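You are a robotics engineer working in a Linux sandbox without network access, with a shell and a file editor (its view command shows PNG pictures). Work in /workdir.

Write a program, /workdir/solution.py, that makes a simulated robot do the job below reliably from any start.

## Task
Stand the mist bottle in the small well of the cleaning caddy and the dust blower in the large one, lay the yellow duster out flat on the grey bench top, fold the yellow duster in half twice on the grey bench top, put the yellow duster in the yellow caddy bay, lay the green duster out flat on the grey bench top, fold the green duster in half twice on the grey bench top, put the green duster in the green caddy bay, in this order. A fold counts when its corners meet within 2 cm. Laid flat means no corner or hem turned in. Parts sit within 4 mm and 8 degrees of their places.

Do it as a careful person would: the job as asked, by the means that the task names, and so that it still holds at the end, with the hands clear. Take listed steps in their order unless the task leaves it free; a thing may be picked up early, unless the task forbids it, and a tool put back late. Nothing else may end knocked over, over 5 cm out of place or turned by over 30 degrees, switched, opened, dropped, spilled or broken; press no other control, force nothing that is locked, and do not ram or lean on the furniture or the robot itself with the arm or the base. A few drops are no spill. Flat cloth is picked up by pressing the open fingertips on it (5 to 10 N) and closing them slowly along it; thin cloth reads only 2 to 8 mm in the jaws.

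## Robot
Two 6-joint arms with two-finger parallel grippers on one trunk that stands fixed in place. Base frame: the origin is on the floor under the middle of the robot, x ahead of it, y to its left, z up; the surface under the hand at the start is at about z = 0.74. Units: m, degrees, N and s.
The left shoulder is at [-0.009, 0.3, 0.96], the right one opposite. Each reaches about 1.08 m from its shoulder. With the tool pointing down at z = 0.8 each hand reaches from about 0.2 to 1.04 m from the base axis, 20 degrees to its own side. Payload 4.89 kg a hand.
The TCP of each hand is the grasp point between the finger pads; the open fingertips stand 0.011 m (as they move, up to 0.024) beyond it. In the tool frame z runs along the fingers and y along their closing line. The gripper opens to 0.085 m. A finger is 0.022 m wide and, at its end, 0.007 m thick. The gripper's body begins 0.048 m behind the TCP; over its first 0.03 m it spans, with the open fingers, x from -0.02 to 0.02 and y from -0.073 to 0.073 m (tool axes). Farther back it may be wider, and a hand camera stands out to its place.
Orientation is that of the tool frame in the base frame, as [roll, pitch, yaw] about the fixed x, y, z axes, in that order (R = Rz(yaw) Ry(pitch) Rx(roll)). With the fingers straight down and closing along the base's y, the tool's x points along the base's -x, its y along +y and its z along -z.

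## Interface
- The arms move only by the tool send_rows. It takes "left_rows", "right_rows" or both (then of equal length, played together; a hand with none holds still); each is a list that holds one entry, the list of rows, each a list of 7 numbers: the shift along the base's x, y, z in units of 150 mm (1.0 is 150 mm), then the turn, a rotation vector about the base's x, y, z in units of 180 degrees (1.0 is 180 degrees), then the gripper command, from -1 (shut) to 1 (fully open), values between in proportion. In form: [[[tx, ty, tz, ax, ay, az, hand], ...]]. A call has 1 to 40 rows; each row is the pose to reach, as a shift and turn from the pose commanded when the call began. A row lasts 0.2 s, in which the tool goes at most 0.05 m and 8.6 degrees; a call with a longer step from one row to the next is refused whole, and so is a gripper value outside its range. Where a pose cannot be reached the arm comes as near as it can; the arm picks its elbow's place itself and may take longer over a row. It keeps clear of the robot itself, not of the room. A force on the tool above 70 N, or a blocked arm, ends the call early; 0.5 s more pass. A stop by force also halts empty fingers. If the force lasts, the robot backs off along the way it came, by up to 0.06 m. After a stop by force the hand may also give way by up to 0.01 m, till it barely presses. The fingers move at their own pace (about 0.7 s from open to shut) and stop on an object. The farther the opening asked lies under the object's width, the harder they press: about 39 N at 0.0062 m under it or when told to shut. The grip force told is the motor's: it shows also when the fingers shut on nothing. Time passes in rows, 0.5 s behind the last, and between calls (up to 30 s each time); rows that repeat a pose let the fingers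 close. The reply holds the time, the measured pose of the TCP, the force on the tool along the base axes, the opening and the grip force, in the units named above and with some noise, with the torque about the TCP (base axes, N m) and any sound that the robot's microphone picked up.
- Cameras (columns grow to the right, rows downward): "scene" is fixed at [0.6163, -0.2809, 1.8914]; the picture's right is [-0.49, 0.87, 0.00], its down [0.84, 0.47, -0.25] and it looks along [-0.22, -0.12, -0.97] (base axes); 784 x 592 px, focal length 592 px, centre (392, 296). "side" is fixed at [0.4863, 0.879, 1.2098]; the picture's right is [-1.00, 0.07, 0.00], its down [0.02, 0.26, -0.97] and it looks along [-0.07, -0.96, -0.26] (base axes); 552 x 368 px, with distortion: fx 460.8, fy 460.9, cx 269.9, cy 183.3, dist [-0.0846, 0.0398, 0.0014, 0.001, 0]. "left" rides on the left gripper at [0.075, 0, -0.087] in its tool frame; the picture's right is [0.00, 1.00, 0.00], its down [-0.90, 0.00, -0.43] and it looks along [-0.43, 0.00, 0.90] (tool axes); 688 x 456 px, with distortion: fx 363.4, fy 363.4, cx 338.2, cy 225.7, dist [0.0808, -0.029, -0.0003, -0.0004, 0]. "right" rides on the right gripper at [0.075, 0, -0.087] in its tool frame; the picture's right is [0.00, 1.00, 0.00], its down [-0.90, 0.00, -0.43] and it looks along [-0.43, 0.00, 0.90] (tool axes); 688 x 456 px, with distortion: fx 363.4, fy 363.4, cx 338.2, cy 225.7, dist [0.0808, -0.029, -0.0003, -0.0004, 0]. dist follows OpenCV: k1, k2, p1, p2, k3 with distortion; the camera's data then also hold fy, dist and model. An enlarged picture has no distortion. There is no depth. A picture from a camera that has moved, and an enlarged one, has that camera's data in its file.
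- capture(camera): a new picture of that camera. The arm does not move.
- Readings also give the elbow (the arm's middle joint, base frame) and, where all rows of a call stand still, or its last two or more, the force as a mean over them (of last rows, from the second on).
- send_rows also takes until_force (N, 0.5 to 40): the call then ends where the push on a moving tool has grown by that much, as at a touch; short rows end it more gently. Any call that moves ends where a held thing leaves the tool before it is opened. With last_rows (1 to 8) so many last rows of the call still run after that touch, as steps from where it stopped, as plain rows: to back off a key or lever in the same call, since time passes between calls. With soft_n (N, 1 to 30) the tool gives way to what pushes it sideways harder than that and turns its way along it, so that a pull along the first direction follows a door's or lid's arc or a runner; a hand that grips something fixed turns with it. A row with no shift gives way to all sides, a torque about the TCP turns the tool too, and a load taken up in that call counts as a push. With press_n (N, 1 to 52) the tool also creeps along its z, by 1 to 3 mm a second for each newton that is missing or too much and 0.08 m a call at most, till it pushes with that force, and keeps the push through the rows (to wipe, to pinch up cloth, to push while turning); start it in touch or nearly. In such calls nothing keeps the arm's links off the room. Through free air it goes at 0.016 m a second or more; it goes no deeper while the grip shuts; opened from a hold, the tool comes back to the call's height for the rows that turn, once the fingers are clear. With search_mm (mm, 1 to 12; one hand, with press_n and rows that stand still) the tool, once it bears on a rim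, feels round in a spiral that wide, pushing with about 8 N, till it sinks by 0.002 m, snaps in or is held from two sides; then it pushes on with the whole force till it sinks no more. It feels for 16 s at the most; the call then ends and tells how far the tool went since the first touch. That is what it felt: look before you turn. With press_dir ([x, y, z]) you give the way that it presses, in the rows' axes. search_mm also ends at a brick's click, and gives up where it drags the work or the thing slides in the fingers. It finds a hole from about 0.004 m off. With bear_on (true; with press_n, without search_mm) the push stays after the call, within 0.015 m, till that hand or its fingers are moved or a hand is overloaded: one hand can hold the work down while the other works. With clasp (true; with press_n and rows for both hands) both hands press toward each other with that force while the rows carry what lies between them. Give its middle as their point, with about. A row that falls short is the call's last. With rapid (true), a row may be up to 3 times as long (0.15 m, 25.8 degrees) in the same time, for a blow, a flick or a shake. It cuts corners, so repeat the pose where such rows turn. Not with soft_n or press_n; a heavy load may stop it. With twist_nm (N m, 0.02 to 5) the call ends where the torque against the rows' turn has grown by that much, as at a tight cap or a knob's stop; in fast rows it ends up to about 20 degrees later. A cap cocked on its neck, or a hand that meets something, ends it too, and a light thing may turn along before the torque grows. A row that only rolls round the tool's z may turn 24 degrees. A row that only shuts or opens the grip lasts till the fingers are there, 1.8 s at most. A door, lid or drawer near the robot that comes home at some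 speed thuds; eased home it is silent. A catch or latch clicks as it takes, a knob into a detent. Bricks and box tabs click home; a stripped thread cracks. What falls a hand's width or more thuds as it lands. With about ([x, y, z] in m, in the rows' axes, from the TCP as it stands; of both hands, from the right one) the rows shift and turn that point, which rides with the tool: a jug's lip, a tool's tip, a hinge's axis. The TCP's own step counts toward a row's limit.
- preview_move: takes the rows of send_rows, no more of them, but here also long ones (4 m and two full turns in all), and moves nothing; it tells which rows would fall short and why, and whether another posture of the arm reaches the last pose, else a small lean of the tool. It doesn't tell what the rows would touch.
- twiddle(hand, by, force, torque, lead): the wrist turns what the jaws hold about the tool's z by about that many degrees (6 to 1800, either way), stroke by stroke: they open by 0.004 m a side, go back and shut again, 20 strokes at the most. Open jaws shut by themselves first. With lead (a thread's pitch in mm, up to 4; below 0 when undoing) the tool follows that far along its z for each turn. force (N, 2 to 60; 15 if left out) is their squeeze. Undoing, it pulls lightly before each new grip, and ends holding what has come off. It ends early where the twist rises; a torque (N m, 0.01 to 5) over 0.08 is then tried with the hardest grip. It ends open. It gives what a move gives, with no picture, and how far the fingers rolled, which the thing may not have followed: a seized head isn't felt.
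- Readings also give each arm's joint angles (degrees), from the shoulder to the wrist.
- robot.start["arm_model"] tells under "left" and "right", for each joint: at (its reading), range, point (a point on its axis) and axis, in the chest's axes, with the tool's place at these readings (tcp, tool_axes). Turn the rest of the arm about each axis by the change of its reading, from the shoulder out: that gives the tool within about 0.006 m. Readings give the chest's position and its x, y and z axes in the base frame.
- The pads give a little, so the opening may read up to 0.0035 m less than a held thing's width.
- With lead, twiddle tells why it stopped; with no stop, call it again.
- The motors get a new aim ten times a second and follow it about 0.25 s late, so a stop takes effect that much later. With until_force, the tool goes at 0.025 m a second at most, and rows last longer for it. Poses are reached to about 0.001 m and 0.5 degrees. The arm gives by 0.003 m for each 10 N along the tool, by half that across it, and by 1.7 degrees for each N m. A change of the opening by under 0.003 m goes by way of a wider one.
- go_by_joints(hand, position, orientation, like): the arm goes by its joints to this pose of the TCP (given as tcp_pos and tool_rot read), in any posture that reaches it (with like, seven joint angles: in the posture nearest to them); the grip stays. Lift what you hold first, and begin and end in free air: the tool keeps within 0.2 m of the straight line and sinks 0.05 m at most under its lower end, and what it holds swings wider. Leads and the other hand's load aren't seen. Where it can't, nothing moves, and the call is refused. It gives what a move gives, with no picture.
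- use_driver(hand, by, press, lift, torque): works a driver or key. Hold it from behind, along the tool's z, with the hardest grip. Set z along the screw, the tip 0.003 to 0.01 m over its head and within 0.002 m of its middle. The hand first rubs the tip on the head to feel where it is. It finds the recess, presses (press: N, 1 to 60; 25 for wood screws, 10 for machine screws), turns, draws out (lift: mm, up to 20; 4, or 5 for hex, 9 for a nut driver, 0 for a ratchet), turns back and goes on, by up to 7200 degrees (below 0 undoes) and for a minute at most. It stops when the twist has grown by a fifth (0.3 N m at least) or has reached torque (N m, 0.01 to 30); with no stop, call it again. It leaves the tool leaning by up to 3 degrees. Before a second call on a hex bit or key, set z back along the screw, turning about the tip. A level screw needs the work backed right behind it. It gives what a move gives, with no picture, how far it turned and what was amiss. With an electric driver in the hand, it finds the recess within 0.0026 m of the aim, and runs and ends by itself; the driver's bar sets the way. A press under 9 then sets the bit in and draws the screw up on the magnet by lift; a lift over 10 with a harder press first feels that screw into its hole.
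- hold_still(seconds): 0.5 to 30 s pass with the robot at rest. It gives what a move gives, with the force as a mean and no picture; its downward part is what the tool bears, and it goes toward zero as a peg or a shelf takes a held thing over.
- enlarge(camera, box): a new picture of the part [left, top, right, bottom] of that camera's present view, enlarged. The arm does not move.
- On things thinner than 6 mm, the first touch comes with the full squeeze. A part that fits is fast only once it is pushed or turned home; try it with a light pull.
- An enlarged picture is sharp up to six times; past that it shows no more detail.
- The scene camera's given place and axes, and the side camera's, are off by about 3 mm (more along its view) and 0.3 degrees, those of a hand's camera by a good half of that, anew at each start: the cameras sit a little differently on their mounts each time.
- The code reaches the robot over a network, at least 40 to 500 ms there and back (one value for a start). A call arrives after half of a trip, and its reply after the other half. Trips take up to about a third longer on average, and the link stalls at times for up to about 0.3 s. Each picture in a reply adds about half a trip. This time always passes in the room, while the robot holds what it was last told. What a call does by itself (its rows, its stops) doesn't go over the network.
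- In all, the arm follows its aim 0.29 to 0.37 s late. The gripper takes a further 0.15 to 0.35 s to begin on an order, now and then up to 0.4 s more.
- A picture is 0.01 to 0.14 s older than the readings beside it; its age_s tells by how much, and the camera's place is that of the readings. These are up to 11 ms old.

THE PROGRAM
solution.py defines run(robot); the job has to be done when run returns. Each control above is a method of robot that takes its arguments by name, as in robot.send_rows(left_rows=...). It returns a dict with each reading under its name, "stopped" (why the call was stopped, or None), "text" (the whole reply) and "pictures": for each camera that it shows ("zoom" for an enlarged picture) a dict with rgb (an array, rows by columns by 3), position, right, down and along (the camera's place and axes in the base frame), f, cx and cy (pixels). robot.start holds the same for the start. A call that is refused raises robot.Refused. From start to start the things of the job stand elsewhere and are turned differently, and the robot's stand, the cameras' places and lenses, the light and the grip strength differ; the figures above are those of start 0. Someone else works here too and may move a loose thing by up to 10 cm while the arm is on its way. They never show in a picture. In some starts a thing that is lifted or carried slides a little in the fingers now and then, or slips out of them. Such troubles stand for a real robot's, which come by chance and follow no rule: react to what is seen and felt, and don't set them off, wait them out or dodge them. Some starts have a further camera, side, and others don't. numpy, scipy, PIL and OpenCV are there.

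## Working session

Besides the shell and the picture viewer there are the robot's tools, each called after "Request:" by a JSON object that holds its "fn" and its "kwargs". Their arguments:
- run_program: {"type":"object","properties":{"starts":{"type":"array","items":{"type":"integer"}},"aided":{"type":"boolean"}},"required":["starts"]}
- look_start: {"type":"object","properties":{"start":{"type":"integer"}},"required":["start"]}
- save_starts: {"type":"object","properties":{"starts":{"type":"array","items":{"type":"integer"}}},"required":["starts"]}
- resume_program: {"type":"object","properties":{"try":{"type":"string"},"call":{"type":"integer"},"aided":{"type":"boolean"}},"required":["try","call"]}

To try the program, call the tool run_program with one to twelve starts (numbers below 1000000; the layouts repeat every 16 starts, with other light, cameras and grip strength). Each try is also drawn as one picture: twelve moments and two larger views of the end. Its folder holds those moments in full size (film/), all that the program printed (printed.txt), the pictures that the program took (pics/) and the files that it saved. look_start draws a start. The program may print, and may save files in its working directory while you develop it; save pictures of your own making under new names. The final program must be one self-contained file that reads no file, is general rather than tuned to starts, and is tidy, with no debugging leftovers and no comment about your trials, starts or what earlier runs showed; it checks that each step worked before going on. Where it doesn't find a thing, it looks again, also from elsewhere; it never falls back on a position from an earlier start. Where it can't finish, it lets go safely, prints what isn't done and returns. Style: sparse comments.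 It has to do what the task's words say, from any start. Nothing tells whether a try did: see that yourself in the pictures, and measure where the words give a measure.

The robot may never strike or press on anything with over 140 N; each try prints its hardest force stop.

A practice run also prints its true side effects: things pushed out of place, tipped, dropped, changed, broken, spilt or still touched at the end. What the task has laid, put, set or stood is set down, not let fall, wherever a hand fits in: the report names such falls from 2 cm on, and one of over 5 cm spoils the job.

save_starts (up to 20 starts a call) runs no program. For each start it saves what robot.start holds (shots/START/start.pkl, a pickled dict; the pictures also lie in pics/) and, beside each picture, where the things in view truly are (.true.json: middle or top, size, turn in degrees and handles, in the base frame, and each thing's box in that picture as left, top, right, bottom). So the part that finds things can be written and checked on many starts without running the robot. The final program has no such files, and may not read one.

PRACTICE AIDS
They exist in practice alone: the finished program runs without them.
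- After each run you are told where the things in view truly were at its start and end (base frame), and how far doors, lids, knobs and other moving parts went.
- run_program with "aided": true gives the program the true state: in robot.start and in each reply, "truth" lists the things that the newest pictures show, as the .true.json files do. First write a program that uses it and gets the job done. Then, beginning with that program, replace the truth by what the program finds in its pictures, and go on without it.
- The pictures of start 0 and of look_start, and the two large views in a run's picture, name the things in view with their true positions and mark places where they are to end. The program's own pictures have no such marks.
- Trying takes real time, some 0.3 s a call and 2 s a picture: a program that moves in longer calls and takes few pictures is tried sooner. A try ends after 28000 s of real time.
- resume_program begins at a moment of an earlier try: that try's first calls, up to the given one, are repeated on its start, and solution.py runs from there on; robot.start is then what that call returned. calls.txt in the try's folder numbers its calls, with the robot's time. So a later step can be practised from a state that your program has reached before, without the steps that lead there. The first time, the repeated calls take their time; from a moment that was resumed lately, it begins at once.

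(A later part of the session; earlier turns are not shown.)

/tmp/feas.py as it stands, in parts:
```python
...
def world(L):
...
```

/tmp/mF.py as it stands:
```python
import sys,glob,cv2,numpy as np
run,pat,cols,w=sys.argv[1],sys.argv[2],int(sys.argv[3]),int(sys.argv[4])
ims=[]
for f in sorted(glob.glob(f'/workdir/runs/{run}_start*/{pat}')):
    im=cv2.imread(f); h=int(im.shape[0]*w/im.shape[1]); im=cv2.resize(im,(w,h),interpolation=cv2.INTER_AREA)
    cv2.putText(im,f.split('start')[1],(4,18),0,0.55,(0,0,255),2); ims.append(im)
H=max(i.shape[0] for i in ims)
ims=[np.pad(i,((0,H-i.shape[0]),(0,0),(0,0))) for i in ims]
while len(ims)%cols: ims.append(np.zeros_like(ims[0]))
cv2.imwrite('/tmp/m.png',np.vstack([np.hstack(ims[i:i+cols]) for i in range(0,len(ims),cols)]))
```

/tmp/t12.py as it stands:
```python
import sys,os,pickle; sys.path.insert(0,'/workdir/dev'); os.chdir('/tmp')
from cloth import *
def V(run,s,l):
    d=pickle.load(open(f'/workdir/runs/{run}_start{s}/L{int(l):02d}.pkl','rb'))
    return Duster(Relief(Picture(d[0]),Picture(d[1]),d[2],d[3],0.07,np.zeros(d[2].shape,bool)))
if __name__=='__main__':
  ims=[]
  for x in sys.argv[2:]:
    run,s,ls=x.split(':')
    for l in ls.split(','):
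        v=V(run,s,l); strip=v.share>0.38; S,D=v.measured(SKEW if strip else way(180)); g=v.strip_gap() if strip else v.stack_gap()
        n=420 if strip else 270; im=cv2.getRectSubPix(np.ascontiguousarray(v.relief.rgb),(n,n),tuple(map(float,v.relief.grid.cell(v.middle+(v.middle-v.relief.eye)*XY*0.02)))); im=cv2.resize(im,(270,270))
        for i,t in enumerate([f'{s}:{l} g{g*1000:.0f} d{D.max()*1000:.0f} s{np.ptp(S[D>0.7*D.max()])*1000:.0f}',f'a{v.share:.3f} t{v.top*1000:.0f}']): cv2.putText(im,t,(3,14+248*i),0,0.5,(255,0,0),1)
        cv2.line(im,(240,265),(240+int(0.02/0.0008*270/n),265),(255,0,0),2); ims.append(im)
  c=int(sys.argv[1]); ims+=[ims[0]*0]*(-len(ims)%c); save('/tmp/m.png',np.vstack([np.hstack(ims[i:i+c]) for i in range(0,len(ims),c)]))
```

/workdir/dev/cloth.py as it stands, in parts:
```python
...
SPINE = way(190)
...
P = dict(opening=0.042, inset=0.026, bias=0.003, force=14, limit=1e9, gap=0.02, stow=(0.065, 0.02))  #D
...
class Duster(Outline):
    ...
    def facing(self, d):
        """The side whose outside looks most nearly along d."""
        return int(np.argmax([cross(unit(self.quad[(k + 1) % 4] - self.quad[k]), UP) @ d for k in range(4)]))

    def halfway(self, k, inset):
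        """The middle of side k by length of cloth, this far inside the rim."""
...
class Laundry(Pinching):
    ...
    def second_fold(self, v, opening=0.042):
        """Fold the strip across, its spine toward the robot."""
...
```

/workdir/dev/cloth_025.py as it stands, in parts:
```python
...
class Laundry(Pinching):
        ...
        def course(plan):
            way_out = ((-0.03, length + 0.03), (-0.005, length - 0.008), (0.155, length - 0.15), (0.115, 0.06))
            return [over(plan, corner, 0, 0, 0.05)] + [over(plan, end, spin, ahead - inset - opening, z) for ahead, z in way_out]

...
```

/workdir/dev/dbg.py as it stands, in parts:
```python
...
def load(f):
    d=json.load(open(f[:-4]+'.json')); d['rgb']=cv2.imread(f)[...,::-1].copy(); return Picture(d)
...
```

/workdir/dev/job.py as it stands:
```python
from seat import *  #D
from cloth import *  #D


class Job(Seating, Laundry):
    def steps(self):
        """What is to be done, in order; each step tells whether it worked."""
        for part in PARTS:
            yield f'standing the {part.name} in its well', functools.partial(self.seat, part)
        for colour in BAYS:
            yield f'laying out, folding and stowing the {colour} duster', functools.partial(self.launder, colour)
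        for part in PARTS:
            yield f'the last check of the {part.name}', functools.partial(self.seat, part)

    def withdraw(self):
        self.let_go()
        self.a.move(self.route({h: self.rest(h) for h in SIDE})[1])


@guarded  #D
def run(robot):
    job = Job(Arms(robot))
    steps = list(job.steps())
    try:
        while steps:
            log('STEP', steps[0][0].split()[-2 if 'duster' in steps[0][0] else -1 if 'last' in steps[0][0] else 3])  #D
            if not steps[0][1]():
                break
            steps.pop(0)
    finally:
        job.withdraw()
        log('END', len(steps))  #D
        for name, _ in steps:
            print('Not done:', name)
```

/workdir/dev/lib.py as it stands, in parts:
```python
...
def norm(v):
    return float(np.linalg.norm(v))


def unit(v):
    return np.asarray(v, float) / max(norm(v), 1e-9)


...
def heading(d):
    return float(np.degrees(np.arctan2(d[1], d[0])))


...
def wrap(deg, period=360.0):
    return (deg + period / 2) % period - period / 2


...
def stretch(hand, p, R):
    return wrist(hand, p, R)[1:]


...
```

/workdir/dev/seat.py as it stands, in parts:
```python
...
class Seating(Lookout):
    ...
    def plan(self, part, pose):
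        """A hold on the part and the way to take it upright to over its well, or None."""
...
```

Request:
{"fn": "run_program", "kwargs": {"starts": [320,323,324,332,333,336,339,340,348,349,322,329]}}

```text
start 320: the program ran to its end; ended at 639 s after 281 calls; force stops 0; side effects: cloth yellow is still touched; picture: runs/029_start320/film.png
truly, at the start (base frame, m): mist bottle middle [0.444, -0.123, 0.8], turned -54.0 degrees; dust blower middle [0.593, -0.365, 0.799], turned -172.0 degrees; yellow duster middle [0.555, -0.772, 0.765]; grey bench top top [0.648, -0.227, 0.74], turned -90.0 degrees; yellow caddy bay top [0.585, -0.192, 0.744], turned -90.0 degrees; green duster middle [0.712, -0.797, 0.762]; green caddy bay top [0.392, -0.192, 0.744], turned -90.0 degrees; cleaning caddy middle [0.488, -0.155, 0.753], turned -90.0 degrees
truly, at the end (base frame, m): mist bottle middle [0.444, -0.123, 0.8], turned -54.0 degrees; dust blower middle [0.593, -0.365, 0.799], turned -172.0 degrees; yellow duster middle [0.557, 0.343, 0.87]; grey bench top top [0.648, -0.227, 0.74], turned -90.0 degrees; yellow caddy bay top [0.585, -0.192, 0.744], turned -90.0 degrees; green duster middle [0.711, -0.798, 0.761]; green caddy bay top [0.392, -0.192, 0.744], turned -90.0 degrees; teal t-shirt middle [0.605, 0.328, 0.773]; wash basket middle [0.51, 0.332, 0.775], turned -90.0 degrees; teal t-shirt middle [0.412, 0.34, 0.773]
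crash, see log

start 323: the program ran to its end; ended at 867 s after 378 calls; force stops 0; side effects: none; picture: runs/029_start323/film.png
truly, at the start (base frame, m): mist bottle middle [0.415, 0.122, 0.758], turned -88.0 degrees; dust blower middle [0.696, -0.403, 0.799], turned -126.0 degrees; yellow duster middle [0.513, -0.762, 0.765]; grey bench top top [0.648, -0.277, 0.74], turned -90.0 degrees; yellow caddy bay top [0.585, -0.242, 0.744], turned -90.0 degrees; green duster middle [0.67, -0.733, 0.762]; green caddy bay top [0.392, -0.242, 0.744], turned -90.0 degrees; cleaning caddy middle [0.488, -0.205, 0.753], turned -90.0 degrees; cloth tub middle [0.599, -0.74, 0.765], turned -80.0 degrees
truly, at the end (base frame, m): mist bottle middle [0.415, 0.122, 0.758], turned -88.0 degrees; dust blower middle [0.696, -0.403, 0.799], turned -126.0 degrees; yellow duster middle [0.788, -0.03, 0.743]; grey bench top top [0.648, -0.277, 0.74], turned -90.0 degrees; yellow caddy bay top [0.585, -0.242, 0.744], turned -90.0 degrees; green duster middle [0.669, -0.734, 0.761]; green caddy bay top [0.392, -0.242, 0.744], turned -90.0 degrees; teal t-shirt middle [0.607, 0.275, 0.774]; wash basket middle [0.51, 0.282, 0.775], turned -90.0 degrees; cloth tub middle [0.599, -0.74, 0.765], turned -80.0 degrees; teal t-shirt middle [0.413, 0.29, 0.774]; cleaning caddy middle [0.488, -0.205, 0.753], turned -90.0 degrees

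start 324: the program ran to its end; ended at 881 s after 381 calls; force stops 0; side effects: none; picture: runs/029_start324/film.png
truly, at the start (base frame, m): mist bottle middle [0.456, -0.312, 0.796], turned -171.0 degrees; dust blower middle [0.534, -0.043, 0.811], turned 86.0 degrees; yellow duster middle [0.534, -0.71, 0.765]; grey bench top top [0.648, -0.227, 0.74], turned -90.0 degrees; yellow caddy bay top [0.585, -0.192, 0.744], turned -90.0 degrees; green duster middle [0.689, -0.746, 0.762]; green caddy bay top [0.392, -0.192, 0.744], turned -90.0 degrees; cleaning caddy middle [0.488, -0.155, 0.753], turned -90.0 degrees; cloth tub middle [0.622, -0.724, 0.765], turned -103.0 degrees
truly, at the end (base frame, m): mist bottle middle [0.456, -0.312, 0.796], turned -171.0 degrees; dust blower middle [0.534, -0.043, 0.811], turned 86.0 degrees; yellow duster middle [0.79, 0.012, 0.744]; grey bench top top [0.648, -0.227, 0.74], turned -90.0 degrees; yellow caddy bay top [0.585, -0.192, 0.744], turned -90.0 degrees; green duster middle [0.688, -0.746, 0.761]; green caddy bay top [0.392, -0.192, 0.744], turned -90.0 degrees; teal t-shirt middle [0.607, 0.325, 0.774]; wash basket middle [0.51, 0.332, 0.775], turned -90.0 degrees; cloth tub middle [0.622, -0.724, 0.765], turned -103.0 degrees; teal t-shirt middle [0.413, 0.34, 0.774]; cleaning caddy middle [0.488, -0.155, 0.753], turned -90.0 degrees

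start 332: the program ran to its end; ended at 800 s after 382 calls; force stops 0; side effects: cloth yellow is still touched; picture: runs/029_start332/film.png
truly, at the start (base frame, m): mist bottle middle [0.425, 0.108, 0.766], turned -68.0 degrees; dust blower middle [0.509, 0.191, 0.799], turned 46.0 degrees; yellow duster middle [0.595, -0.363, 0.765]; grey bench top top [0.598, -0.077, 0.74], turned -90.0 degrees; yellow caddy bay top [0.534, -0.042, 0.744], turned -90.0 degrees; green duster middle [0.438, -0.389, 0.762]; green caddy bay top [0.341, -0.042, 0.744], turned -90.0 degrees; cleaning caddy middle [0.438, -0.005, 0.753], turned -90.0 degrees; cloth tub middle [0.509, -0.383, 0.765], turned 99.0 degrees
truly, at the end (base frame, m): mist bottle middle [0.425, 0.108, 0.766], turned -66.0 degrees; dust blower middle [0.509, 0.191, 0.799], turned 46.0 degrees; yellow duster middle [0.877, 0.022, 0.749]; grey bench top top [0.598, -0.077, 0.74], turned -90.0 degrees; yellow caddy bay top [0.534, -0.042, 0.744], turned -90.0 degrees; green duster middle [0.439, -0.389, 0.761]; green caddy bay top [0.341, -0.042, 0.744], turned -90.0 degrees
crash, see log

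start 333: the program ran to its end; ended at 759 s after 339 calls; force stops 0; side effects: cloth yellow is still touched; picture: runs/029_start333/film.png
truly, at the start (base frame, m): mist bottle middle [0.449, -0.049, 0.796], turned 102.0 degrees; dust blower middle [0.649, -0.386, 0.799], turned -50.0 degrees; yellow duster middle [0.649, -0.582, 0.765]; grey bench top top [0.648, -0.277, 0.74], turned -90.0 degrees; yellow caddy bay top [0.585, -0.242, 0.744], turned -90.0 degrees; green duster middle [0.492, -0.611, 0.762]; green caddy bay top [0.392, -0.242, 0.744], turned -90.0 degrees; cleaning caddy middle [0.488, -0.205, 0.753], turned -90.0 degrees; cloth tub middle [0.563, -0.604, 0.765], turned 101.0 degrees; teal t-shirt middle [0.607, 0.274, 0.774]
truly, at the end (base frame, m): mist bottle middle [0.449, -0.049, 0.796], turned 102.0 degrees; dust blower middle [0.649, -0.386, 0.799], turned -50.0 degrees; yellow duster middle [0.791, -0.059, 0.746]; grey bench top top [0.648, -0.277, 0.74], turned -90.0 degrees; yellow caddy bay top [0.585, -0.242, 0.744], turned -90.0 degrees; green duster middle [0.493, -0.611, 0.761]; green caddy bay top [0.392, -0.242, 0.744], turned -90.0 degrees; teal t-shirt middle [0.607, 0.274, 0.774]; cleaning caddy middle [0.488, -0.205, 0.753], turned -90.0 degrees; wash basket middle [0.51, 0.282, 0.775], turned -90.0 degrees; teal t-shirt middle [0.413, 0.29, 0.774]
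crash, see log

start 336: the program ran to its end; ended at 864 s after 359 calls; force stops 0; side effects: cloth yellow is still touched; picture: runs/029_start336/film.png
truly, at the start (base frame, m): mist bottle middle [0.444, -0.123, 0.8], turned -54.0 degrees; dust blower middle [0.593, -0.365, 0.799], turned -172.0 degrees; yellow duster middle [0.555, -0.772, 0.765]; grey bench top top [0.648, -0.227, 0.74], turned -90.0 degrees; yellow caddy bay top [0.585, -0.192, 0.744], turned -90.0 degrees; green duster middle [0.712, -0.797, 0.762]; green caddy bay top [0.392, -0.192, 0.744], turned -90.0 degrees; cleaning caddy middle [0.488, -0.155, 0.753], turned -90.0 degrees; teal t-shirt middle [0.607, 0.325, 0.774]; wash basket middle [0.51, 0.332, 0.775], turned -90.0 degrees
truly, at the end (base frame, m): mist bottle middle [0.441, -0.123, 0.8], turned -54.0 degrees; dust blower middle [0.593, -0.365, 0.799], turned -172.0 degrees; yellow duster middle [0.833, -0.013, 0.743]; grey bench top top [0.648, -0.227, 0.74], turned -90.0 degrees; yellow caddy bay top [0.581, -0.193, 0.744], turned -90.0 degrees; green duster middle [0.712, -0.797, 0.761]; green caddy bay top [0.388, -0.192, 0.744], turned -90.0 degrees; cleaning caddy middle [0.485, -0.155, 0.753], turned -90.0 degrees; teal t-shirt middle [0.607, 0.325, 0.774]; wash basket middle [0.51, 0.332, 0.775], turned -90.0 degrees; teal t-shirt middle [0.413, 0.34, 0.774]
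crash, see log

start 339: the program ran to its end; ended at 837 s after 359 calls; force stops 0; side effects: cloth yellow is still touched; picture: runs/029_start339/film.png
truly, at the start (base frame, m): mist bottle middle [0.415, 0.121, 0.758], turned -88.0 degrees; dust blower middle [0.696, -0.403, 0.799], turned -126.0 degrees; yellow duster middle [0.513, -0.762, 0.765]; grey bench top top [0.648, -0.277, 0.74], turned -90.0 degrees; yellow caddy bay top [0.584, -0.242, 0.744], turned -90.0 degrees; green duster middle [0.669, -0.733, 0.762]; green caddy bay top [0.391, -0.242, 0.744], turned -90.0 degrees; cleaning caddy middle [0.488, -0.205, 0.753], turned -90.0 degrees; cloth tub middle [0.599, -0.74, 0.765], turned -80.0 degrees; teal t-shirt middle [0.607, 0.274, 0.774]; wash basket middle [0.51, 0.282, 0.775], turned -90.0 degrees
truly, at the end (base frame, m): mist bottle middle [0.415, 0.121, 0.758], turned -88.0 degrees; dust blower middle [0.696, -0.403, 0.799], turned -126.0 degrees; yellow duster middle [0.918, -0.044, 0.748]; grey bench top top [0.648, -0.277, 0.74], turned -90.0 degrees; yellow caddy bay top [0.584, -0.242, 0.744], turned -90.0 degrees; green duster middle [0.669, -0.734, 0.761]; green caddy bay top [0.391, -0.242, 0.744], turned -90.0 degrees; teal t-shirt middle [0.606, 0.276, 0.774]
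crash, see log

start 340: the program ran to its end; ended at 822 s after 366 calls; force stops 0; side effects: cloth yellow is still touched; picture: runs/029_start340/film.png
truly, at the start (base frame, m): mist bottle middle [0.456, -0.312, 0.796], turned -171.0 degrees; dust blower middle [0.534, -0.043, 0.811], turned 86.0 degrees; yellow duster middle [0.534, -0.71, 0.765]; grey bench top top [0.648, -0.227, 0.74], turned -90.0 degrees; yellow caddy bay top [0.585, -0.192, 0.744], turned -90.0 degrees; green duster middle [0.689, -0.746, 0.762]; green caddy bay top [0.392, -0.192, 0.744], turned -90.0 degrees; cloth tub middle [0.622, -0.724, 0.765], turned -103.0 degrees; cleaning caddy middle [0.488, -0.155, 0.753], turned -90.0 degrees
truly, at the end (base frame, m): mist bottle middle [0.456, -0.312, 0.796], turned -171.0 degrees; dust blower middle [0.534, -0.043, 0.811], turned 86.0 degrees; yellow duster middle [0.921, 0.009, 0.747]; grey bench top top [0.648, -0.227, 0.74], turned -90.0 degrees; yellow caddy bay top [0.585, -0.192, 0.744], turned -90.0 degrees; green duster middle [0.689, -0.746, 0.761]; green caddy bay top [0.392, -0.192, 0.744], turned -90.0 degrees; teal t-shirt middle [0.607, 0.325, 0.774]
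crash, see log

start 348: the program ran to its end; ended at 776 s after 331 calls; force stops 0; side effects: cloth yellow is still touched; picture: runs/029_start348/film.png
truly, at the start (base frame, m): mist bottle middle [0.425, 0.108, 0.766], turned -68.0 degrees; dust blower middle [0.509, 0.191, 0.799], turned 46.0 degrees; yellow duster middle [0.595, -0.363, 0.765]; grey bench top top [0.598, -0.077, 0.74], turned -90.0 degrees; yellow caddy bay top [0.534, -0.042, 0.744], turned -90.0 degrees; green duster middle [0.438, -0.389, 0.762]; green caddy bay top [0.341, -0.042, 0.744], turned -90.0 degrees; cleaning caddy middle [0.438, -0.005, 0.753], turned -90.0 degrees; cloth tub middle [0.509, -0.383, 0.765], turned 99.0 degrees
truly, at the end (base frame, m): mist bottle middle [0.425, 0.108, 0.766], turned -66.0 degrees; dust blower middle [0.509, 0.191, 0.799], turned 46.0 degrees; yellow duster middle [0.718, 0.014, 0.745]; grey bench top top [0.598, -0.077, 0.74], turned -90.0 degrees; yellow caddy bay top [0.534, -0.042, 0.744], turned -90.0 degrees; green duster middle [0.439, -0.389, 0.761]; green caddy bay top [0.341, -0.042, 0.744], turned -90.0 degrees; cleaning caddy middle [0.438, -0.005, 0.753], turned -90.0 degrees; cloth tub middle [0.509, -0.383, 0.765], turned 99.0 degrees; teal t-shirt middle [0.557, 0.475, 0.774]
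crash, see log

start 349: the program ran to its end; ended at 729 s after 333 calls; force stops 0; side effects: cloth yellow is still touched; picture: runs/029_start349/film.png
truly, at the start (base frame, m): mist bottle middle [0.449, -0.048, 0.796], turned 102.0 degrees; dust blower middle [0.649, -0.386, 0.799], turned -50.0 degrees; yellow duster middle [0.649, -0.582, 0.765]; grey bench top top [0.648, -0.277, 0.74], turned -90.0 degrees; yellow caddy bay top [0.585, -0.242, 0.744], turned -90.0 degrees; green duster middle [0.493, -0.611, 0.762]; green caddy bay top [0.392, -0.242, 0.744], turned -90.0 degrees; cleaning caddy middle [0.488, -0.205, 0.753], turned -90.0 degrees; cloth tub middle [0.563, -0.604, 0.765], turned 101.0 degrees
truly, at the end (base frame, m): mist bottle middle [0.449, -0.048, 0.796], turned 102.0 degrees; dust blower middle [0.649, -0.386, 0.799], turned -50.0 degrees; yellow duster middle [0.826, 0.014, 0.75]; grey bench top top [0.648, -0.277, 0.74], turned -90.0 degrees; yellow caddy bay top [0.585, -0.242, 0.744], turned -90.0 degrees; green duster middle [0.493, -0.611, 0.761]; green caddy bay top [0.392, -0.242, 0.744], turned -90.0 degrees; teal t-shirt middle [0.607, 0.275, 0.774]; cloth tub middle [0.563, -0.604, 0.765], turned 101.0 degrees; wash basket middle [0.51, 0.282, 0.775], turned -90.0 degrees; cleaning caddy middle [0.488, -0.205, 0.753], turned -90.0 degrees
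crash, see log

start 322: the program ran to its end; ended at 831 s after 376 calls; force stops 0; side effects: none; picture: runs/029_start322/film.png
truly, at the start (base frame, m): mist bottle middle [0.577, -0.19, 0.8], turned 116.0 degrees; dust blower middle [0.449, 0.076, 0.799], turned 167.0 degrees; yellow duster middle [0.668, -0.475, 0.765]; grey bench top top [0.598, -0.177, 0.74], turned -90.0 degrees; yellow caddy bay top [0.535, -0.142, 0.744], turned -90.0 degrees; green duster middle [0.513, -0.439, 0.762]; green caddy bay top [0.342, -0.142, 0.744], turned -90.0 degrees; cloth tub middle [0.58, -0.46, 0.765], turned 77.0 degrees; cleaning caddy middle [0.438, -0.105, 0.753], turned -90.0 degrees
truly, at the end (base frame, m): mist bottle middle [0.577, -0.19, 0.8], turned 116.0 degrees; dust blower middle [0.449, 0.076, 0.799], turned 167.0 degrees; yellow duster middle [0.81, 0.027, 0.743]; grey bench top top [0.598, -0.177, 0.74], turned -90.0 degrees; yellow caddy bay top [0.535, -0.142, 0.744], turned -90.0 degrees; green duster middle [0.514, -0.439, 0.761]; green caddy bay top [0.342, -0.142, 0.744], turned -90.0 degrees; cleaning caddy middle [0.438, -0.105, 0.753], turned -90.0 degrees; cloth tub middle [0.58, -0.46, 0.765], turned 77.0 degrees; teal t-shirt middle [0.557, 0.375, 0.774]
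crash, see log

start 329: the program ran to its end; ended at 846 s after 386 calls; force stops 0; side effects: none; picture: runs/029_start329/film.png
truly, at the start (base frame, m): mist bottle middle [0.433, -0.238, 0.8], turned -162.0 degrees; dust blower middle [0.545, -0.214, 0.803], turned 72.0 degrees; yellow duster middle [0.646, -0.594, 0.765]; grey bench top top [0.648, -0.227, 0.74], turned -90.0 degrees; yellow caddy bay top [0.585, -0.192, 0.744], turned -90.0 degrees; green duster middle [0.489, -0.569, 0.762]; green caddy bay top [0.392, -0.192, 0.744], turned -90.0 degrees; cleaning caddy middle [0.488, -0.155, 0.753], turned -90.0 degrees; cloth tub middle [0.558, -0.586, 0.765], turned 81.0 degrees
truly, at the end (base frame, m): mist bottle middle [0.433, -0.238, 0.8], turned -162.0 degrees; dust blower middle [0.545, -0.214, 0.803], turned 72.0 degrees; yellow duster middle [0.896, -0.008, 0.743]; grey bench top top [0.648, -0.227, 0.74], turned -90.0 degrees; yellow caddy bay top [0.585, -0.192, 0.744], turned -90.0 degrees; green duster middle [0.489, -0.569, 0.761]; green caddy bay top [0.392, -0.192, 0.744], turned -90.0 degrees; cleaning caddy middle [0.488, -0.155, 0.753], turned -90.0 degrees; teal t-shirt middle [0.606, 0.328, 0.773]
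crash, see log
```

```bash
cd /workdir; python3 dev/story.py 029 | sed 's/(0.042,0.026,14)//g'; grep -h -A12 CRASH runs/029_start*/log.txt | grep -E "Error" | sort | uniq -c
```

```text
320 [639|2695|c281] STEPyellow [01:0.20] T [02:0.44] 17- [03:0.66] 20- [04:0.96] d [05:0.98] tilt30 FOLD1 [06:0.51 g6] tilt10 FOLD2 C2.9/2.8 [07:0.25 g13] STOW [08:0.24] BAY11/0 [09:0.25] T M(the duster is out of) TIGHT [11:0.44] T M(the duster is out of) M(the duster is out of) M(the duster is out of) TIGHT [13:0.46] T M(the duster is out of) M(the duster is out of) M(the duster is out of) TIGHT [15:0.43] T M(the duster is out of) M(the duster is out of) M(the duster is out of) TIGHT [17:0.44] T M(the duster is out of) CRASH
322 [831|2426|c376] STEPyellow [01:0.20] T [02:0.27] l 30- [03:0.44] 14+ [04:0.37] l 14+ [05:0.41] l T [06:0.32] 25- [07:0.35] l 26- [08:0.42] 10+ [09:0.47] l 14+ [10:0.74] 18- [11:0.84] d [12:0.90] d d [13:0.96] tilt30 FOLD1 [14:0.50 g7] tilt26 FOLD2 C1.9/2.9 [15:0.27 g62] [16:0.27] l M(the cloth is not in) [17:0.27] T [18:0.41] 25- [19:0.52] 18+ [20:0.86] d d [21:0.91] brush [22:0.85] brush [23:0.85] FLIP M(the cloth is not in) [24:0.80] 16- [25:0.91] d d [26:0.93] d d TIGHT [27:0.95] d d CRASH
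323 [855|2233|c377] STEPyellow [01:0.20] T [02:0.36] 17- [03:0.46] 17+ [04:0.74] 21- [05:0.98] tilt30 FOLD1 [06:0.50 g3] M(the fold is out of) [07:0.51] l M(the cloth is not in) [08:0.48] 19+ [09:0.45] l T [10:0.47] 25- [11:0.74] 20+ TIGHT [12:0.96] d [13:0.99] tilt30 FOLD1 [14:0.50 g2] M(the fold is out of) [15:0.50] l 22+ TIGHT [16:0.94] d d [17:0.90] cannot brush TIGHT [18:0.83] brush TIGHT [19:0.90] cannot d cannot [20:0.96] tilt30 FOLD1 [21:0.51 g22] M(the fold is out of) [22:0.51] l 23+ TIGHT [23:0.94] brush TIGHT [24:0.88] brush [25:0.91] FLIP 20- [26:0.70] 21- [27:0.99] d [28:0.97] tilt30 FOLD1 [29:0.50 g3] M(the fold is out of)
324 [872|2472|c380] STEPyellow [01:0.21] T [02:0.35] 11+ [03:0.68] 21- [04:0.93] d cannot [05:0.96] d [06:0.92] d [07:1.00] tilt30 FOLD1 [08:0.51 g17] M(the fold is out of) [09:0.51] l 26+ M(the cloth is not in) T [10:0.35] 20- [11:0.49] l T M(stopped in row 21 (rig) [12:0.31] T [13:0.47] 17- [14:0.48] l 25+ [15:0.49] l T [16:0.41] 24- [17:0.43] l 18+ [18:0.77] 21- [19:0.94] d d [20:0.94] d [21:0.98] tilt30 FOLD1 [22:0.50 g2] M(the fold is out of) [23:0.50] l 22+ [24:0.47] l 22+ [25:0.87] 21- [26:0.96] d d [27:0.96] tilt30 FOLD1 [28:0.50 g8] M(the fold is out of)
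329 [846|2453|c386] STEPyellow [01:0.20] T [02:0.24] l 19+ [03:0.31] 14+ [04:0.28] l 30- [05:0.35] l 25+ [06:0.71] 19- [07:0.89] d cannot [08:0.94] brush [09:0.81] cannot cannot cannot d cannot [10:0.90] FLIP 21- [11:0.73] 18- [12:0.90] cannot cannot d d [13:0.92] cannot brush [14:0.88] brush [15:0.89] FLIP 24- [16:0.67] 17- [17:0.91] d d [18:0.90] d [19:0.90] brush [20:0.87] 23- [21:0.92] d [22:0.91] d d [23:0.94] tilt30 FOLD1 [24:0.49 g1] M(the fold is out of) [25:0.49] l 24+ [26:0.48] l 25+ TIGHT [27:0.82] cannot d d [28:0.81] d d CRASH
332 [800|2545|c382] STEPyellow [01:0.20] T [02:0.32] 21+ [03:0.63] 14- [04:0.83] 20+ [05:0.99] d [06:1.00] tilt30 FOLD1 [07:0.51 g4] tilt26 FOLD2 C2.8/2.5 [08:0.27 g34] STOW [09:0.26] BAY24/0 [10:0.27] T [11:0.31] 19- [12:0.33] l 22- [13:0.42] 10+ [14:0.52] 23- [15:0.96] cannot d d [16:1.00] tilt30 FOLD1 [17:0.51 g11] tilt26 FOLD2 C4.4/3.1 [18:0.25 g15] STOW [19:0.25] BAY16/0 [20:0.25] T [21:0.28] l 14- [22:0.39] M(the cloth is not in) [23:0.36] 21+ [24:0.50] 20- [25:0.46] l 20+ CRASH
333 [759|2495|c339] STEPyellow [01:0.20] T [02:0.20] l 30+ [03:0.39] 27- M(the cloth is not in) [04:0.37] 15- [05:0.32] l T [06:0.38] 24- [07:0.68] 20+ [08:0.99] tilt30 FOLD1 [09:0.50 g8] M(the fold is out of) [10:0.50] l 24- M(stopped in row 9 (left) [11:0.45] 18+ [12:0.46] l T M(stopped in row 23 (lef) [13:0.28] T [14:0.44] 20- [15:0.78] 21+ [16:0.94] d [17:0.98] tilt30 FOLD1 [18:0.50 g3] M(the fold is out of) [19:0.50] l 22+ TIGHT [20:0.99] tilt30 FOLD1 [21:0.51 g6] M(the fold is out of) [22:0.50] l 24- M(stopped in row 9 (left) [23:0.48] 22+ TIGHT [24:0.46] l T [25:0.39] 19- CRASH
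336 [864|2507|c359] STEPyellow [01:0.21] T [02:0.41] 22+ [03:0.40] l 23- [04:0.44] l T [05:0.61] 17+ [06:0.94] cannot brush [07:0.91] d d [08:0.98] tilt30 FOLD1 [09:0.50 g4] M(the fold is out of) [10:0.50] l 38+ TIGHT [11:0.42] l 14- [12:0.49] l T [13:0.46] 13+ [14:0.49] l 22- [15:0.93] cannot d d [16:0.90] d TIGHT [17:0.99] tilt30 FOLD1 [18:0.50 g10] M(the fold is out of) [19:0.50] l 25- M(the cloth is not in) T [20:0.46] 20+ [21:0.39] l T [22:0.35] 20- [23:0.44] 23+ [24:0.47] l 23+ [25:0.53] 18- CRASH
339 [836|2434|c359] STEPyellow [01:0.20] T [02:0.30] 25- [03:0.45] 16+ [04:0.52] 27- [05:0.55] 16+ [06:0.94] d [07:0.89] cannot brush TIGHT [08:0.93] d [09:1.01] tilt30 FOLD1 [10:0.51 g12] M(the fold is out of) [11:0.51] l 22- [12:0.49] l M(the cloth is not in) [13:0.46] M(the cloth is not in) [14:0.47] T [15:0.39] 12+ TIGHT [16:0.41] l 19- [17:0.77] 20+ [18:0.98] d [19:0.99] tilt30 FOLD1 [20:0.50 g3] M(the fold is out of) [21:0.50] l 23+ TIGHT [22:0.98] d d TIGHT [23:1.01] tilt30 FOLD1 [24:0.50 g8] M(the fold is out of) [25:0.50] l M(stopped in row 3 (righ) [26:0.49] 22- M(stopped in row 10 (lef) [27:0.45] T [28:0.39] 14+ CRASH
340 [822|2499|c366] STEPyellow [01:0.21] T [02:0.19] l 22+ [03:0.32] 22- [04:0.40] 19- [05:0.42] l 21- M(stopped in row 9 (righ) [06:0.85] d [07:0.86] brush [08:0.78] 16- [09:0.90] d [10:0.92] d [11:0.92] d [12:0.92] 22- [13:0.94] d [14:0.81] cannot brush TIGHT [15:0.80] cannot d cannot [16:0.81] 19- [17:0.95] tilt30 FOLD1 [18:0.49 g0] M(the fold is out of) [19:0.49] l 25- M(stopped in row 9 (left) T [20:0.44] 21+ [21:0.36] l T [22:0.39] 21+ [23:0.34] l 22- [24:0.45] 19+ [25:0.41] l 23- [26:0.48] l T [27:0.48] 20+ CRASH
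348 [776|2524|c331] STEPyellow [01:0.20] T [02:0.16] l 20+ [03:0.23] l M(the cloth is not in) [04:0.24] 15- [05:0.35] 15- [06:0.38] l 17- [07:0.45] 12+ [08:0.70] 15- [09:0.66] 15- [10:0.60] 23- [11:0.81] d d [12:0.85] brush [13:0.79] 19+ [14:0.89] d d [15:0.93] d d [16:0.96] tilt30 FOLD1 [17:0.49 g0] tilt26 FOLD2 C4.1/3.0 [18:0.25 g6] STOW [19:0.25] BAY17/0 [20:0.25] T [21:0.24] l 7- [22:0.24] l 12- CRASH
349 [729|2462|c333] STEPyellow [01:0.20] T [02:0.21] l M(the cloth is not in) [03:0.20] 16- [04:0.36] 21- [05:0.66] 23- [06:0.97] tilt30 FOLD1 [07:0.50 g8] M(the fold is out of) [08:0.50] l 23- M(stopped in row 9 (righ) [09:0.40] 27+ TIGHT [10:0.37] l M(the cloth is not in) [11:0.36] 23- [12:0.39] l T [13:0.39] 22+ [14:0.50] 20- [15:0.75] 24- [16:0.62] 17- [17:0.52] T TIGHT [18:0.47] 15+ [19:0.49] l 19- [20:0.43] l T [21:0.40] 6- [22:0.31] l 24+ [23:0.32] l T CRASH
     10     if time.time() - T0 > P['limit']: raise TimeoutError  #D
     10 TimeoutError
```

```bash
cd /workdir; python3 /tmp/mF.py 029 'F*.png' 5 390; ls runs/029_start*/F*.png | wc -l
```

```text
5
```

```bash
cd /tmp; cat > f5.py <<'EOF'
from feas import *
from t12 import V
P['why']=int(os.environ.get('WHY',0))
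for x in sys.argv[1:]:
    s,l=x.split(':'); w=world(int(s)%16); w.mark=lambda *a:0; w.pinch=lambda *a,**k:0
    def lay(plan,course): print('  ',{h:(round(wrap(s.yaw)),s.lean) for h,s in plan.items()},'tilt',course.keywords['tilt'])
    w.lay=lay; v=V('029',s,l); k=v.facing(SPINE); sp,he=v.halfway(k,0.016),v.halfway(k+2,0.026)
    print(x,'near',round(w.near,3),'spine',sp.round(3),'hem',he.round(3),round(heading(he-sp),1),round(norm(he-sp),3))
    try: w.second_fold(v)
    except Mishap as e: print('   ',e)
EOF
python3 f5.py 323:6 323:14 324:8 324:22 329:24 333:9 336:9 339:10 340:18 349:8 320:6
```

```text
323:6 near 0.682 spine [ 0.73  -0.043  0.   ] hem [ 0.831 -0.025  0.   ] 10.2 0.103
   {'left': (-170, 0), 'right': (10, 28)} tilt 26
323:14 near 0.682 spine [ 0.732 -0.049  0.   ] hem [ 0.833 -0.029  0.   ] 11.1 0.103
   {'left': (-169, 0), 'right': (11, 28)} tilt 26
324:8 near 0.682 spine [0.732 0.002 0.   ] hem [0.832 0.026 0.   ] 13.9 0.103
   {'left': (-166, 0), 'right': (14, 28)} tilt 26
324:22 near 0.682 spine [ 0.732 -0.001  0.   ] hem [0.832 0.018 0.   ] 10.6 0.102
   {'left': (-169, 0), 'right': (11, 28)} tilt 26
329:24 near 0.682 spine [ 0.734 -0.003  0.   ] hem [0.832 0.017 0.   ] 11.7 0.101
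   {'left': (-168, 0), 'right': (12, 28)} tilt 26
333:9 near 0.682 spine [ 0.731 -0.053  0.   ] hem [ 0.832 -0.027  0.   ] 14.0 0.104
   {'left': (-166, 0), 'right': (14, 24)} tilt 26
336:9 near 0.681 spine [0.731 0.001 0.   ] hem [0.831 0.021 0.   ] 11.1 0.102
   {'left': (-169, 0), 'right': (11, 28)} tilt 26
339:10 near 0.682 spine [ 0.736 -0.049  0.   ] hem [ 0.838 -0.027  0.   ] 12.4 0.104
   {'left': (-168, 0), 'right': (12, 24)} tilt 26
340:18 near 0.682 spine [0.738 0.    0.   ] hem [0.838 0.02  0.   ] 11.0 0.102
   {'left': (-169, 0), 'right': (11, 28)} tilt 26
349:8 near 0.682 spine [ 0.734 -0.052  0.   ] hem [ 0.835 -0.033  0.   ] 10.9 0.103
   {'left': (-169, 0), 'right': (11, 28)} tilt 26
320:6 near 0.681 spine [ 0.731 -0.003  0.   ] hem [0.834 0.018 0.   ] 11.4 0.104
   {'left': (-169, 0), 'right': (11, 28)} tilt 26
```

```bash
cd /workdir; grep -E "stock|caddy|tub" runs/029_start336/log.txt | head -4 | cut -c1-420; grep -B12 -m1 "out of reach" runs/029_start336/log.txt | cut -c1-220; grep -E "stock" runs/029_start3{23,24,33}/log.txt | cut -c1-420; ls runs/029_start336 | head -80 | tr '\n' ' '
```

```text
[7|18|c6] caddy 0.7326 [0.484,-0.156,0.74] 0.09144
[7|21|c6] tub 0.46 [0.63,-0.773,0.74] -9.668
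[7|25|c6] stock wall 1.03 basket 0.7118 [0.506,0.328,0.74] mid -0.0009929 {yellow:[0.559,-0.78,0.74] green:[0.704,-0.788,0.74]} {mist bottle:(([0.44,-0.124,0.746] [0.009,0.004,1.])) dust blower:(([0.588,-0.364,0.741] [0.032,-0.025,0.999]) ([0.563,-0.372,0.782] [0.897,0.27,-0.349]))}
[254|648|c108] pressed left [0.8837, 0.1158, 0.764] [179.9, 0.3, -99.3] F[-1.35, 0.34, 7.49] w=0.0401 ff=0.9
[254|648|c108] pressed right [0.8442, -0.1361, 0.764] [-179.9, -0.1, -98.8] F[-1.32, -0.36, 7.62] w=0.04 ff=1.4
[257|657|c109] closed left [0.884, 0.1159, 0.7656] [-179.7, 0.1, -99.3] F[2.1, -0.7, 9.3] w=0.0042 ff=5.5
[257|657|c109] closed right [0.8448, -0.136, 0.7657] [-179.7, -0.1, -98.8] F[0.0, 1.0, 10.4] w=0.0035 ff=4.2
[259|663|c110] pinched left [0.8843, 0.1157, 0.7659] [-179.5, 0.1, -99.3] F[0.39, 0.07, 1.82] w=0.0025 ff=35.9
[259|663|c110] pinched right [0.8448, -0.1361, 0.7658] [-179.6, -0.1, -98.8] F[0.32, -0.07, 2.58] w=0.0025 ff=35.9
[264|675|c112] tauten 0.005085 2.262
[264|675|c112] hung left [0.8677, 0.1208, 0.9135] [179.4, -0.2, -98.8] F[0.4, -2.7, 0.1] w=0.0025 ff=35.9
[264|675|c112] hung right [0.8264, -0.1404, 0.9119] [179.7, 0.2, -99.3] F[0.9, 1.8, 1.4] w=0.0025 ff=35.5
[271|703|c114] laid left [0.6961, 0.1277, 0.7719] [-149.8, 0.1, -79.9] F[0.4, -0.1, 0.6] w=0.0025 ff=36.0
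[271|703|c114] laid right [0.7406, -0.132, 0.7728] [-150.0, 0.2, -79.8] F[0.5, 0.7, 0.6] w=0.0025 ff=35.3
[281|718|c120] look L09 right area 0.4993 sides [0.142,0.295,0.145,0.289] top 0.0095 wavy 0.003942 blunt [0.004,0.002,0.001,0.003] keen [64.,77.,73.,54.] gaps 0.004386 0.1925
[286|741|c122] MISHAP the fold is out of reach
runs/029_start323/log.txt:[7|28|c6] stock wall 1.038 basket 0.8418 [0.508,0.282,0.74] mid -0.047 {yellow:[0.52,-0.771,0.74] green:[0.659,-0.732,0.74]} {mist bottle:(([0.466,0.125,0.757] [-0.991,-0.072,0.116]) ([0.384,0.122,0.76] [1.,0.014,0.025])) dust blower:(([0.697,-0.402,0.74] [-0.01,0.001,1.]) ([0.669,-0.395,0.77] [0.968,-0.246,-0.043]))}
runs/029_start324/log.txt:[7|21|c6] stock wall 1.038 basket 0.6688 [0.476,0.33,0.74] mid 0 {yellow:[0.542,-0.726,0.74] green:[0.688,-0.743,0.74]} {mist bottle:(([0.455,-0.313,0.739] [-0.003,0.001,1.])) dust blower:(([0.533,-0.045,0.751] [0.011,0.007,1.]) ([0.513,-0.065,0.783] [0.696,0.695,-0.18]))}
runs/029_start333/log.txt:[6|24|c6] stock wall 1.04 basket 0.7763 [0.51,0.282,0.74] mid -0.047 {yellow:[0.653,-0.588,0.74] green:[0.498,-0.618,0.74]} {mist bottle:(([0.45,-0.05,0.737] [0.003,0.003,1.])) dust blower:(([0.651,-0.388,0.739] [0.03,-0.014,0.999]) ([0.628,-0.384,0.767] [0.964,-0.226,-0.142]))}
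E09.pkl E09.png E18.pkl E18.png L01.pkl L01.png L02.pkl L02.png L03.pkl L03.png L04.pkl L04.png L05.pkl L05.png L06.pkl L06.png L07.pkl L07.png L08.pkl L08.png L09.pkl L09.png L10.pkl L10.png L11.pkl L11.png L12.pkl L12.png L13.pkl L13.png L14.pkl L14.png L15.pkl L15.png L16.pkl L16.png L17.pkl L17.png L18.pkl L18.png L19.pkl L19.png L20.pkl L20.png L21.pkl L21.png L22.pkl L22.png L23.pkl L23.png L24.pkl L24.png L25.pkl L25.png calls.txt film film.png log.txt pics printed.txt solution.py 
```

```bash
cd /tmp; cat > f6.py <<'EOF'
from feas import *
from t12 import V
def setpose(w,h,f):
    d=pickle.load(open(f,'rb')); A=np.array([d['right'],d['down'],d['along']]); T=np.array([[0,1,0],unit(vec(-.9,0,-.43)),unit(vec(-.43,0,.9))])
    R=A.T@T; U,_,Vt=np.linalg.svd(R); R=U@Vt; p=np.array(d['position'])-R@EYE
    w.a.now[h+'_tcp_pos']=p; w.a.now[h+'_tool_rot']=Rot.from_matrix(R).as_euler('xyz',degrees=True); print(p.round(3),w.a.now[h+'_tool_rot'].round(),stretch(h,p,R))
for x in sys.argv[1:]:
    s,l=x.split(':'); w=world(int(s)%16); w.mark=lambda *a:0; w.pinch=lambda *a,**k:0
    def lay(plan,course): print('  ',{h:(round(wrap(s.yaw)),s.lean) for h,s in plan.items()},'tilt',course.keywords['tilt'])
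    w.lay=lay; v=V('029',s,l); setpose(w,'left',f'/workdir/runs/029_start{s}/E{int(l):02d}.pkl')
    try: w.second_fold(v)
    except Mishap as e: print('   ',e, w.why())
EOF
python3 f6.py 323:6 324:8 336:9 320:6; grep -E "tilt|TIGHT" /workdir/runs/029_start320/log.txt | cut -c1-200
```

```text
[0.788 0.211 0.835] [-180.   34.  110.] (0.5775793015100023, np.float64(-71.31189319639587))
    the fold is out of reach (np.float64(-0.12193752537862185), 23, array([0.79399611, 0.37721879, 0.95      ]), array([ 0.58254083, -0.45457664,  0.99285714]))
[0.787 0.273 0.836] [-180.   34.  110.] (0.5713144766259033, np.float64(-77.56956951176551))
   {'left': (14, -4), 'right': (14, 40)} tilt 26
[0.786 0.259 0.836] [-180.   34.  110.] (0.5716645593660342, np.float64(-75.75597060254931))
    the fold is out of reach (np.float64(-0.13192536389295711), 23, array([0.79381474, 0.42169783, 0.95      ]), array([ 0.58445776, -0.40371076,  0.99230769]))
[0.788 0.257 0.836] [180.  34. 110.] (0.5744601820323411, np.float64(-76.2532120815872))
    the fold is out of reach (np.float64(-0.1230294204325883), 23, array([0.7951991 , 0.41933828, 0.95      ]), array([ 0.58434501, -0.40443188,  0.99230769]))
[151|434|c65] tilt 30 0.18 {left:(-264.9 0) right:(-84.89 0)} (17 30 17 30)
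[186|517|c81] tilt 10 1.556 {left:(11.45 -8) right:(11.45 36)} (79 79 79 79)
[335|978|c147] TIGHT (-0.02053 38 [0.311,0.18,1.135] [0.56,-0.44,1.])
[418|1315|c186] TIGHT (-0.03262 38 [0.3,0.19,1.135] [0.56,-0.44,1.])
[509|1778|c224] TIGHT (-0.04617 38 [0.29,0.21,1.135] [0.56,-0.441,1.])
[588|2365|c263] TIGHT (-0.04496 38 [0.29,0.205,1.135] [0.56,-0.44,1.])
```

```bash
cd /workdir; awk '/INBAY/{f=1} f' runs/029_start320/log.txt | head -40 | cut -c1-210
```

```text
[266|717|c115] INBAY 0.01135 0 [-0.015,0.004]
[277|732|c123] caddy 0.7581 [0.486,-0.153,0.74] 0.1723
[277|733|c123] tub 0.5125 [0.635,-0.774,0.74] -9.042
[277|738|c123] stock wall 1.038 basket 0.7549 [0.508,0.33,0.74] mid 0 {yellow:[0.569,-0.187,0.74] green:[0.687,-0.773,0.74]} {mist bottle:(([0.442,-0.121,0.747] [-0.004,-0.002,1.])) dust blower:(([0.59,-0.362,0
[291|748|c127] look L09 right area 0.2461 sides [0.146,0.134,0.143,0.154] top 0.034 wavy 0.008809 blunt [0.006,0.002,0.002,0.003] keen [62.,48.,50.,66.] gaps 1 0.01095
[304|759|c132] pressed left [0.6133, -0.2298, 0.7714] [179.9, 0.1, -179.8] F[-0.54, 0.09, 5.37] w=0.0379 ff=0.3
[306|770|c133] closed left [0.6133, -0.229, 0.7753] [-179.9, 0.3, -180.0] F[-1.2, 0.0, 3.5] w=0.0064 ff=33.2
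[306|770|c133] pinched left [0.6133, -0.229, 0.7753] [-179.9, 0.3, -180.0] F[-1.2, 0.0, 3.5] w=0.0064 ff=33.2
[310|800|c134] lifted left [0.6081, -0.2212, 1.2312] [-163.1, 13.8, -177.8] F[-0.25, 0.39, -0.11] w=0.006 ff=31.1
[310|800|c134] trail left -1
[327|905|c140] MISHAP the duster is out of sight left [0.56, 0.4407, 0.9934] [180.0, 0.1, -180.0] F[-0.12, -0.12, -0.23] w=0.0826 ff=0.0 right [0.7323, 0.0538, 1.1355] [176.3, 4.9, 179.9] F[-0.31, 0.42, 0.42] w
[335|971|c147] caddy 0.7129 [0.485,-0.153,0.74] 0.121
[335|974|c147] tub 0.5286 [0.635,-0.777,0.74] -9.501
[335|978|c147] stock wall 1.038 basket 0.6178 [0.508,0.33,0.74] mid 0 {yellow:[0.361,0.125,0.74] green:[0.694,-0.787,0.74]} {mist bottle:() dust blower:(([0.59,-0.363,0.745] [-0.003,0.005,1.]) ([0.615,-0.343,0.
[335|978|c147] TIGHT (-0.02053 38 [0.311,0.18,1.135] [0.56,-0.44,1.])
[346|1003|c151] look L11 left area 0.441 sides [0.142,0.198,0.269,0.2] top 0.0975 wavy 0.03126 blunt [0.004,0.024,0.02,0.005] keen [7.,19.,56.,0.] gaps 1 1
[356|1032|c156] pressed left [0.4692, 0.019, 0.7826] [-179.7, -0.3, -179.9] F[-0.03, -0.19, -0.06] w=0.045 ff=0.0
[361|1047|c157] closed left [0.4701, 0.019, 0.7675] [-179.6, 0.1, -179.9] F[1.7, -0.6, 6.0] w=0.0037 ff=10.4
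[363|1054|c158] pinched left [0.4703, 0.0189, 0.768] [-179.5, 0.1, -179.9] F[-0.05, -0.06, 2.52] w=0.003 ff=39.3
[367|1070|c159] lifted left [0.4678, 0.0212, 1.2295] [179.8, -0.1, -179.9] F[-0.43, 0.19, 0.29] w=0.003 ff=40.0
[367|1070|c159] trail left -1
[382|1145|c165] MISHAP the duster is out of sight left [0.5615, 0.4402, 0.9989] [-179.7, 0.1, 179.9] F[-0.32, -0.16, -0.28] w=0.0855 ff=0.0 right [0.73, 0.0555, 1.1336] [176.4, 4.8, 180.0] F[-0.42, 0.43, 0.36] 
[390|1214|c172] caddy 0.6569 [0.486,-0.152,0.74] 0.133
[390|1216|c172] tub 0.4608 [0.644,-0.775,0.74] -8.522
[390|1219|c172] stock wall 1.038 basket 0.6223 [0.508,0.328,0.74] mid -0.0009857 {yellow:None green:[0.694,-0.787,0.74]} {mist bottle:() dust blower:(([0.589,-0.362,0.746] [-0.007,-0.002,1.]) ([0.565,-0.373,0.7
[390|1219|c172] MISHAP the duster is out of sight left [0.347, 0.03, 1.2] [179.8, 0.0, 179.9] F[0.17, -1.0, -0.16] w=0.0855 ff=0.1 right [0.3455, -0.5798, 1.1992] [179.9, -0.1, 179.5] F[-0.04, -1.04, -0.01] w=0
[403|1258|c179] caddy 0.7016 [0.486,-0.152,0.74] 0.2246
[403|1260|c179] tub 0.5139 [0.634,-0.774,0.74] -9.284
[403|1265|c179] stock wall 1.038 basket 0.7034 [0.508,0.33,0.74] mid 0 {yellow:None green:[0.686,-0.774,0.74]} {mist bottle:(([0.44,-0.122,0.747] [0.008,0.007,1.])) dust blower:(([0.59,-0.361,0.743] [0.,-0.013,
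[403|1265|c179] MISHAP the duster is out of sight left [0.3686, 0.1022, 1.2012] [-179.8, -0.2, 179.9] F[-0.02, -1.07, -0.05] w=0.0855 ff=0.1 right [0.3693, -0.5106, 1.1996] [179.8, -0.1, -180.0] F[-0.02, -1.0, 
[418|1309|c186] caddy 0.717 [0.485,-0.153,0.74] 0.2301
[418|1311|c186] tub 0.5203 [0.643,-0.778,0.74] -9.673
[418|1315|c186] stock wall 1.038 basket 0.6474 [0.508,0.33,0.74] mid 0 {yellow:[0.343,0.135,0.74] green:[0.694,-0.787,0.74]} {mist bottle:() dust blower:(([0.591,-0.363,0.744] [-0.015,0.003,1.]) ([0.59,-0.362,0
[418|1315|c186] TIGHT (-0.03262 38 [0.3,0.19,1.135] [0.56,-0.44,1.])
[430|1352|c190] look L13 left area 0.4591 sides [0.231,0.167,0.268,0.15] top 0.098 wavy 0.03584 blunt [0.001,0.01,0.002,0.025] keen [0.,33.,16.,80.] gaps 1 1
[441|1386|c195] pressed left [0.4714, 0.0197, 0.7934] [180.0, 0.0, -169.6] F[0.01, -0.12, 0.42] w=0.0447 ff=0.0
[449|1420|c196] closed left [0.4717, 0.0206, 0.77] [-179.9, -0.1, -169.6] F[0.8, -0.1, 7.3] w=0.0044 ff=39.9
[449|1420|c196] pinched left [0.4717, 0.0206, 0.77] [-179.9, -0.1, -169.6] F[0.8, -0.1, 7.3] w=0.0044 ff=39.9
[453|1445|c197] lifted left [0.4705, 0.0191, 1.2301] [-180.0, -0.2, -169.6] F[-0.48, 0.53, 0.36] w=0.0042 ff=39.9
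[453|1445|c197] trail left -1
```

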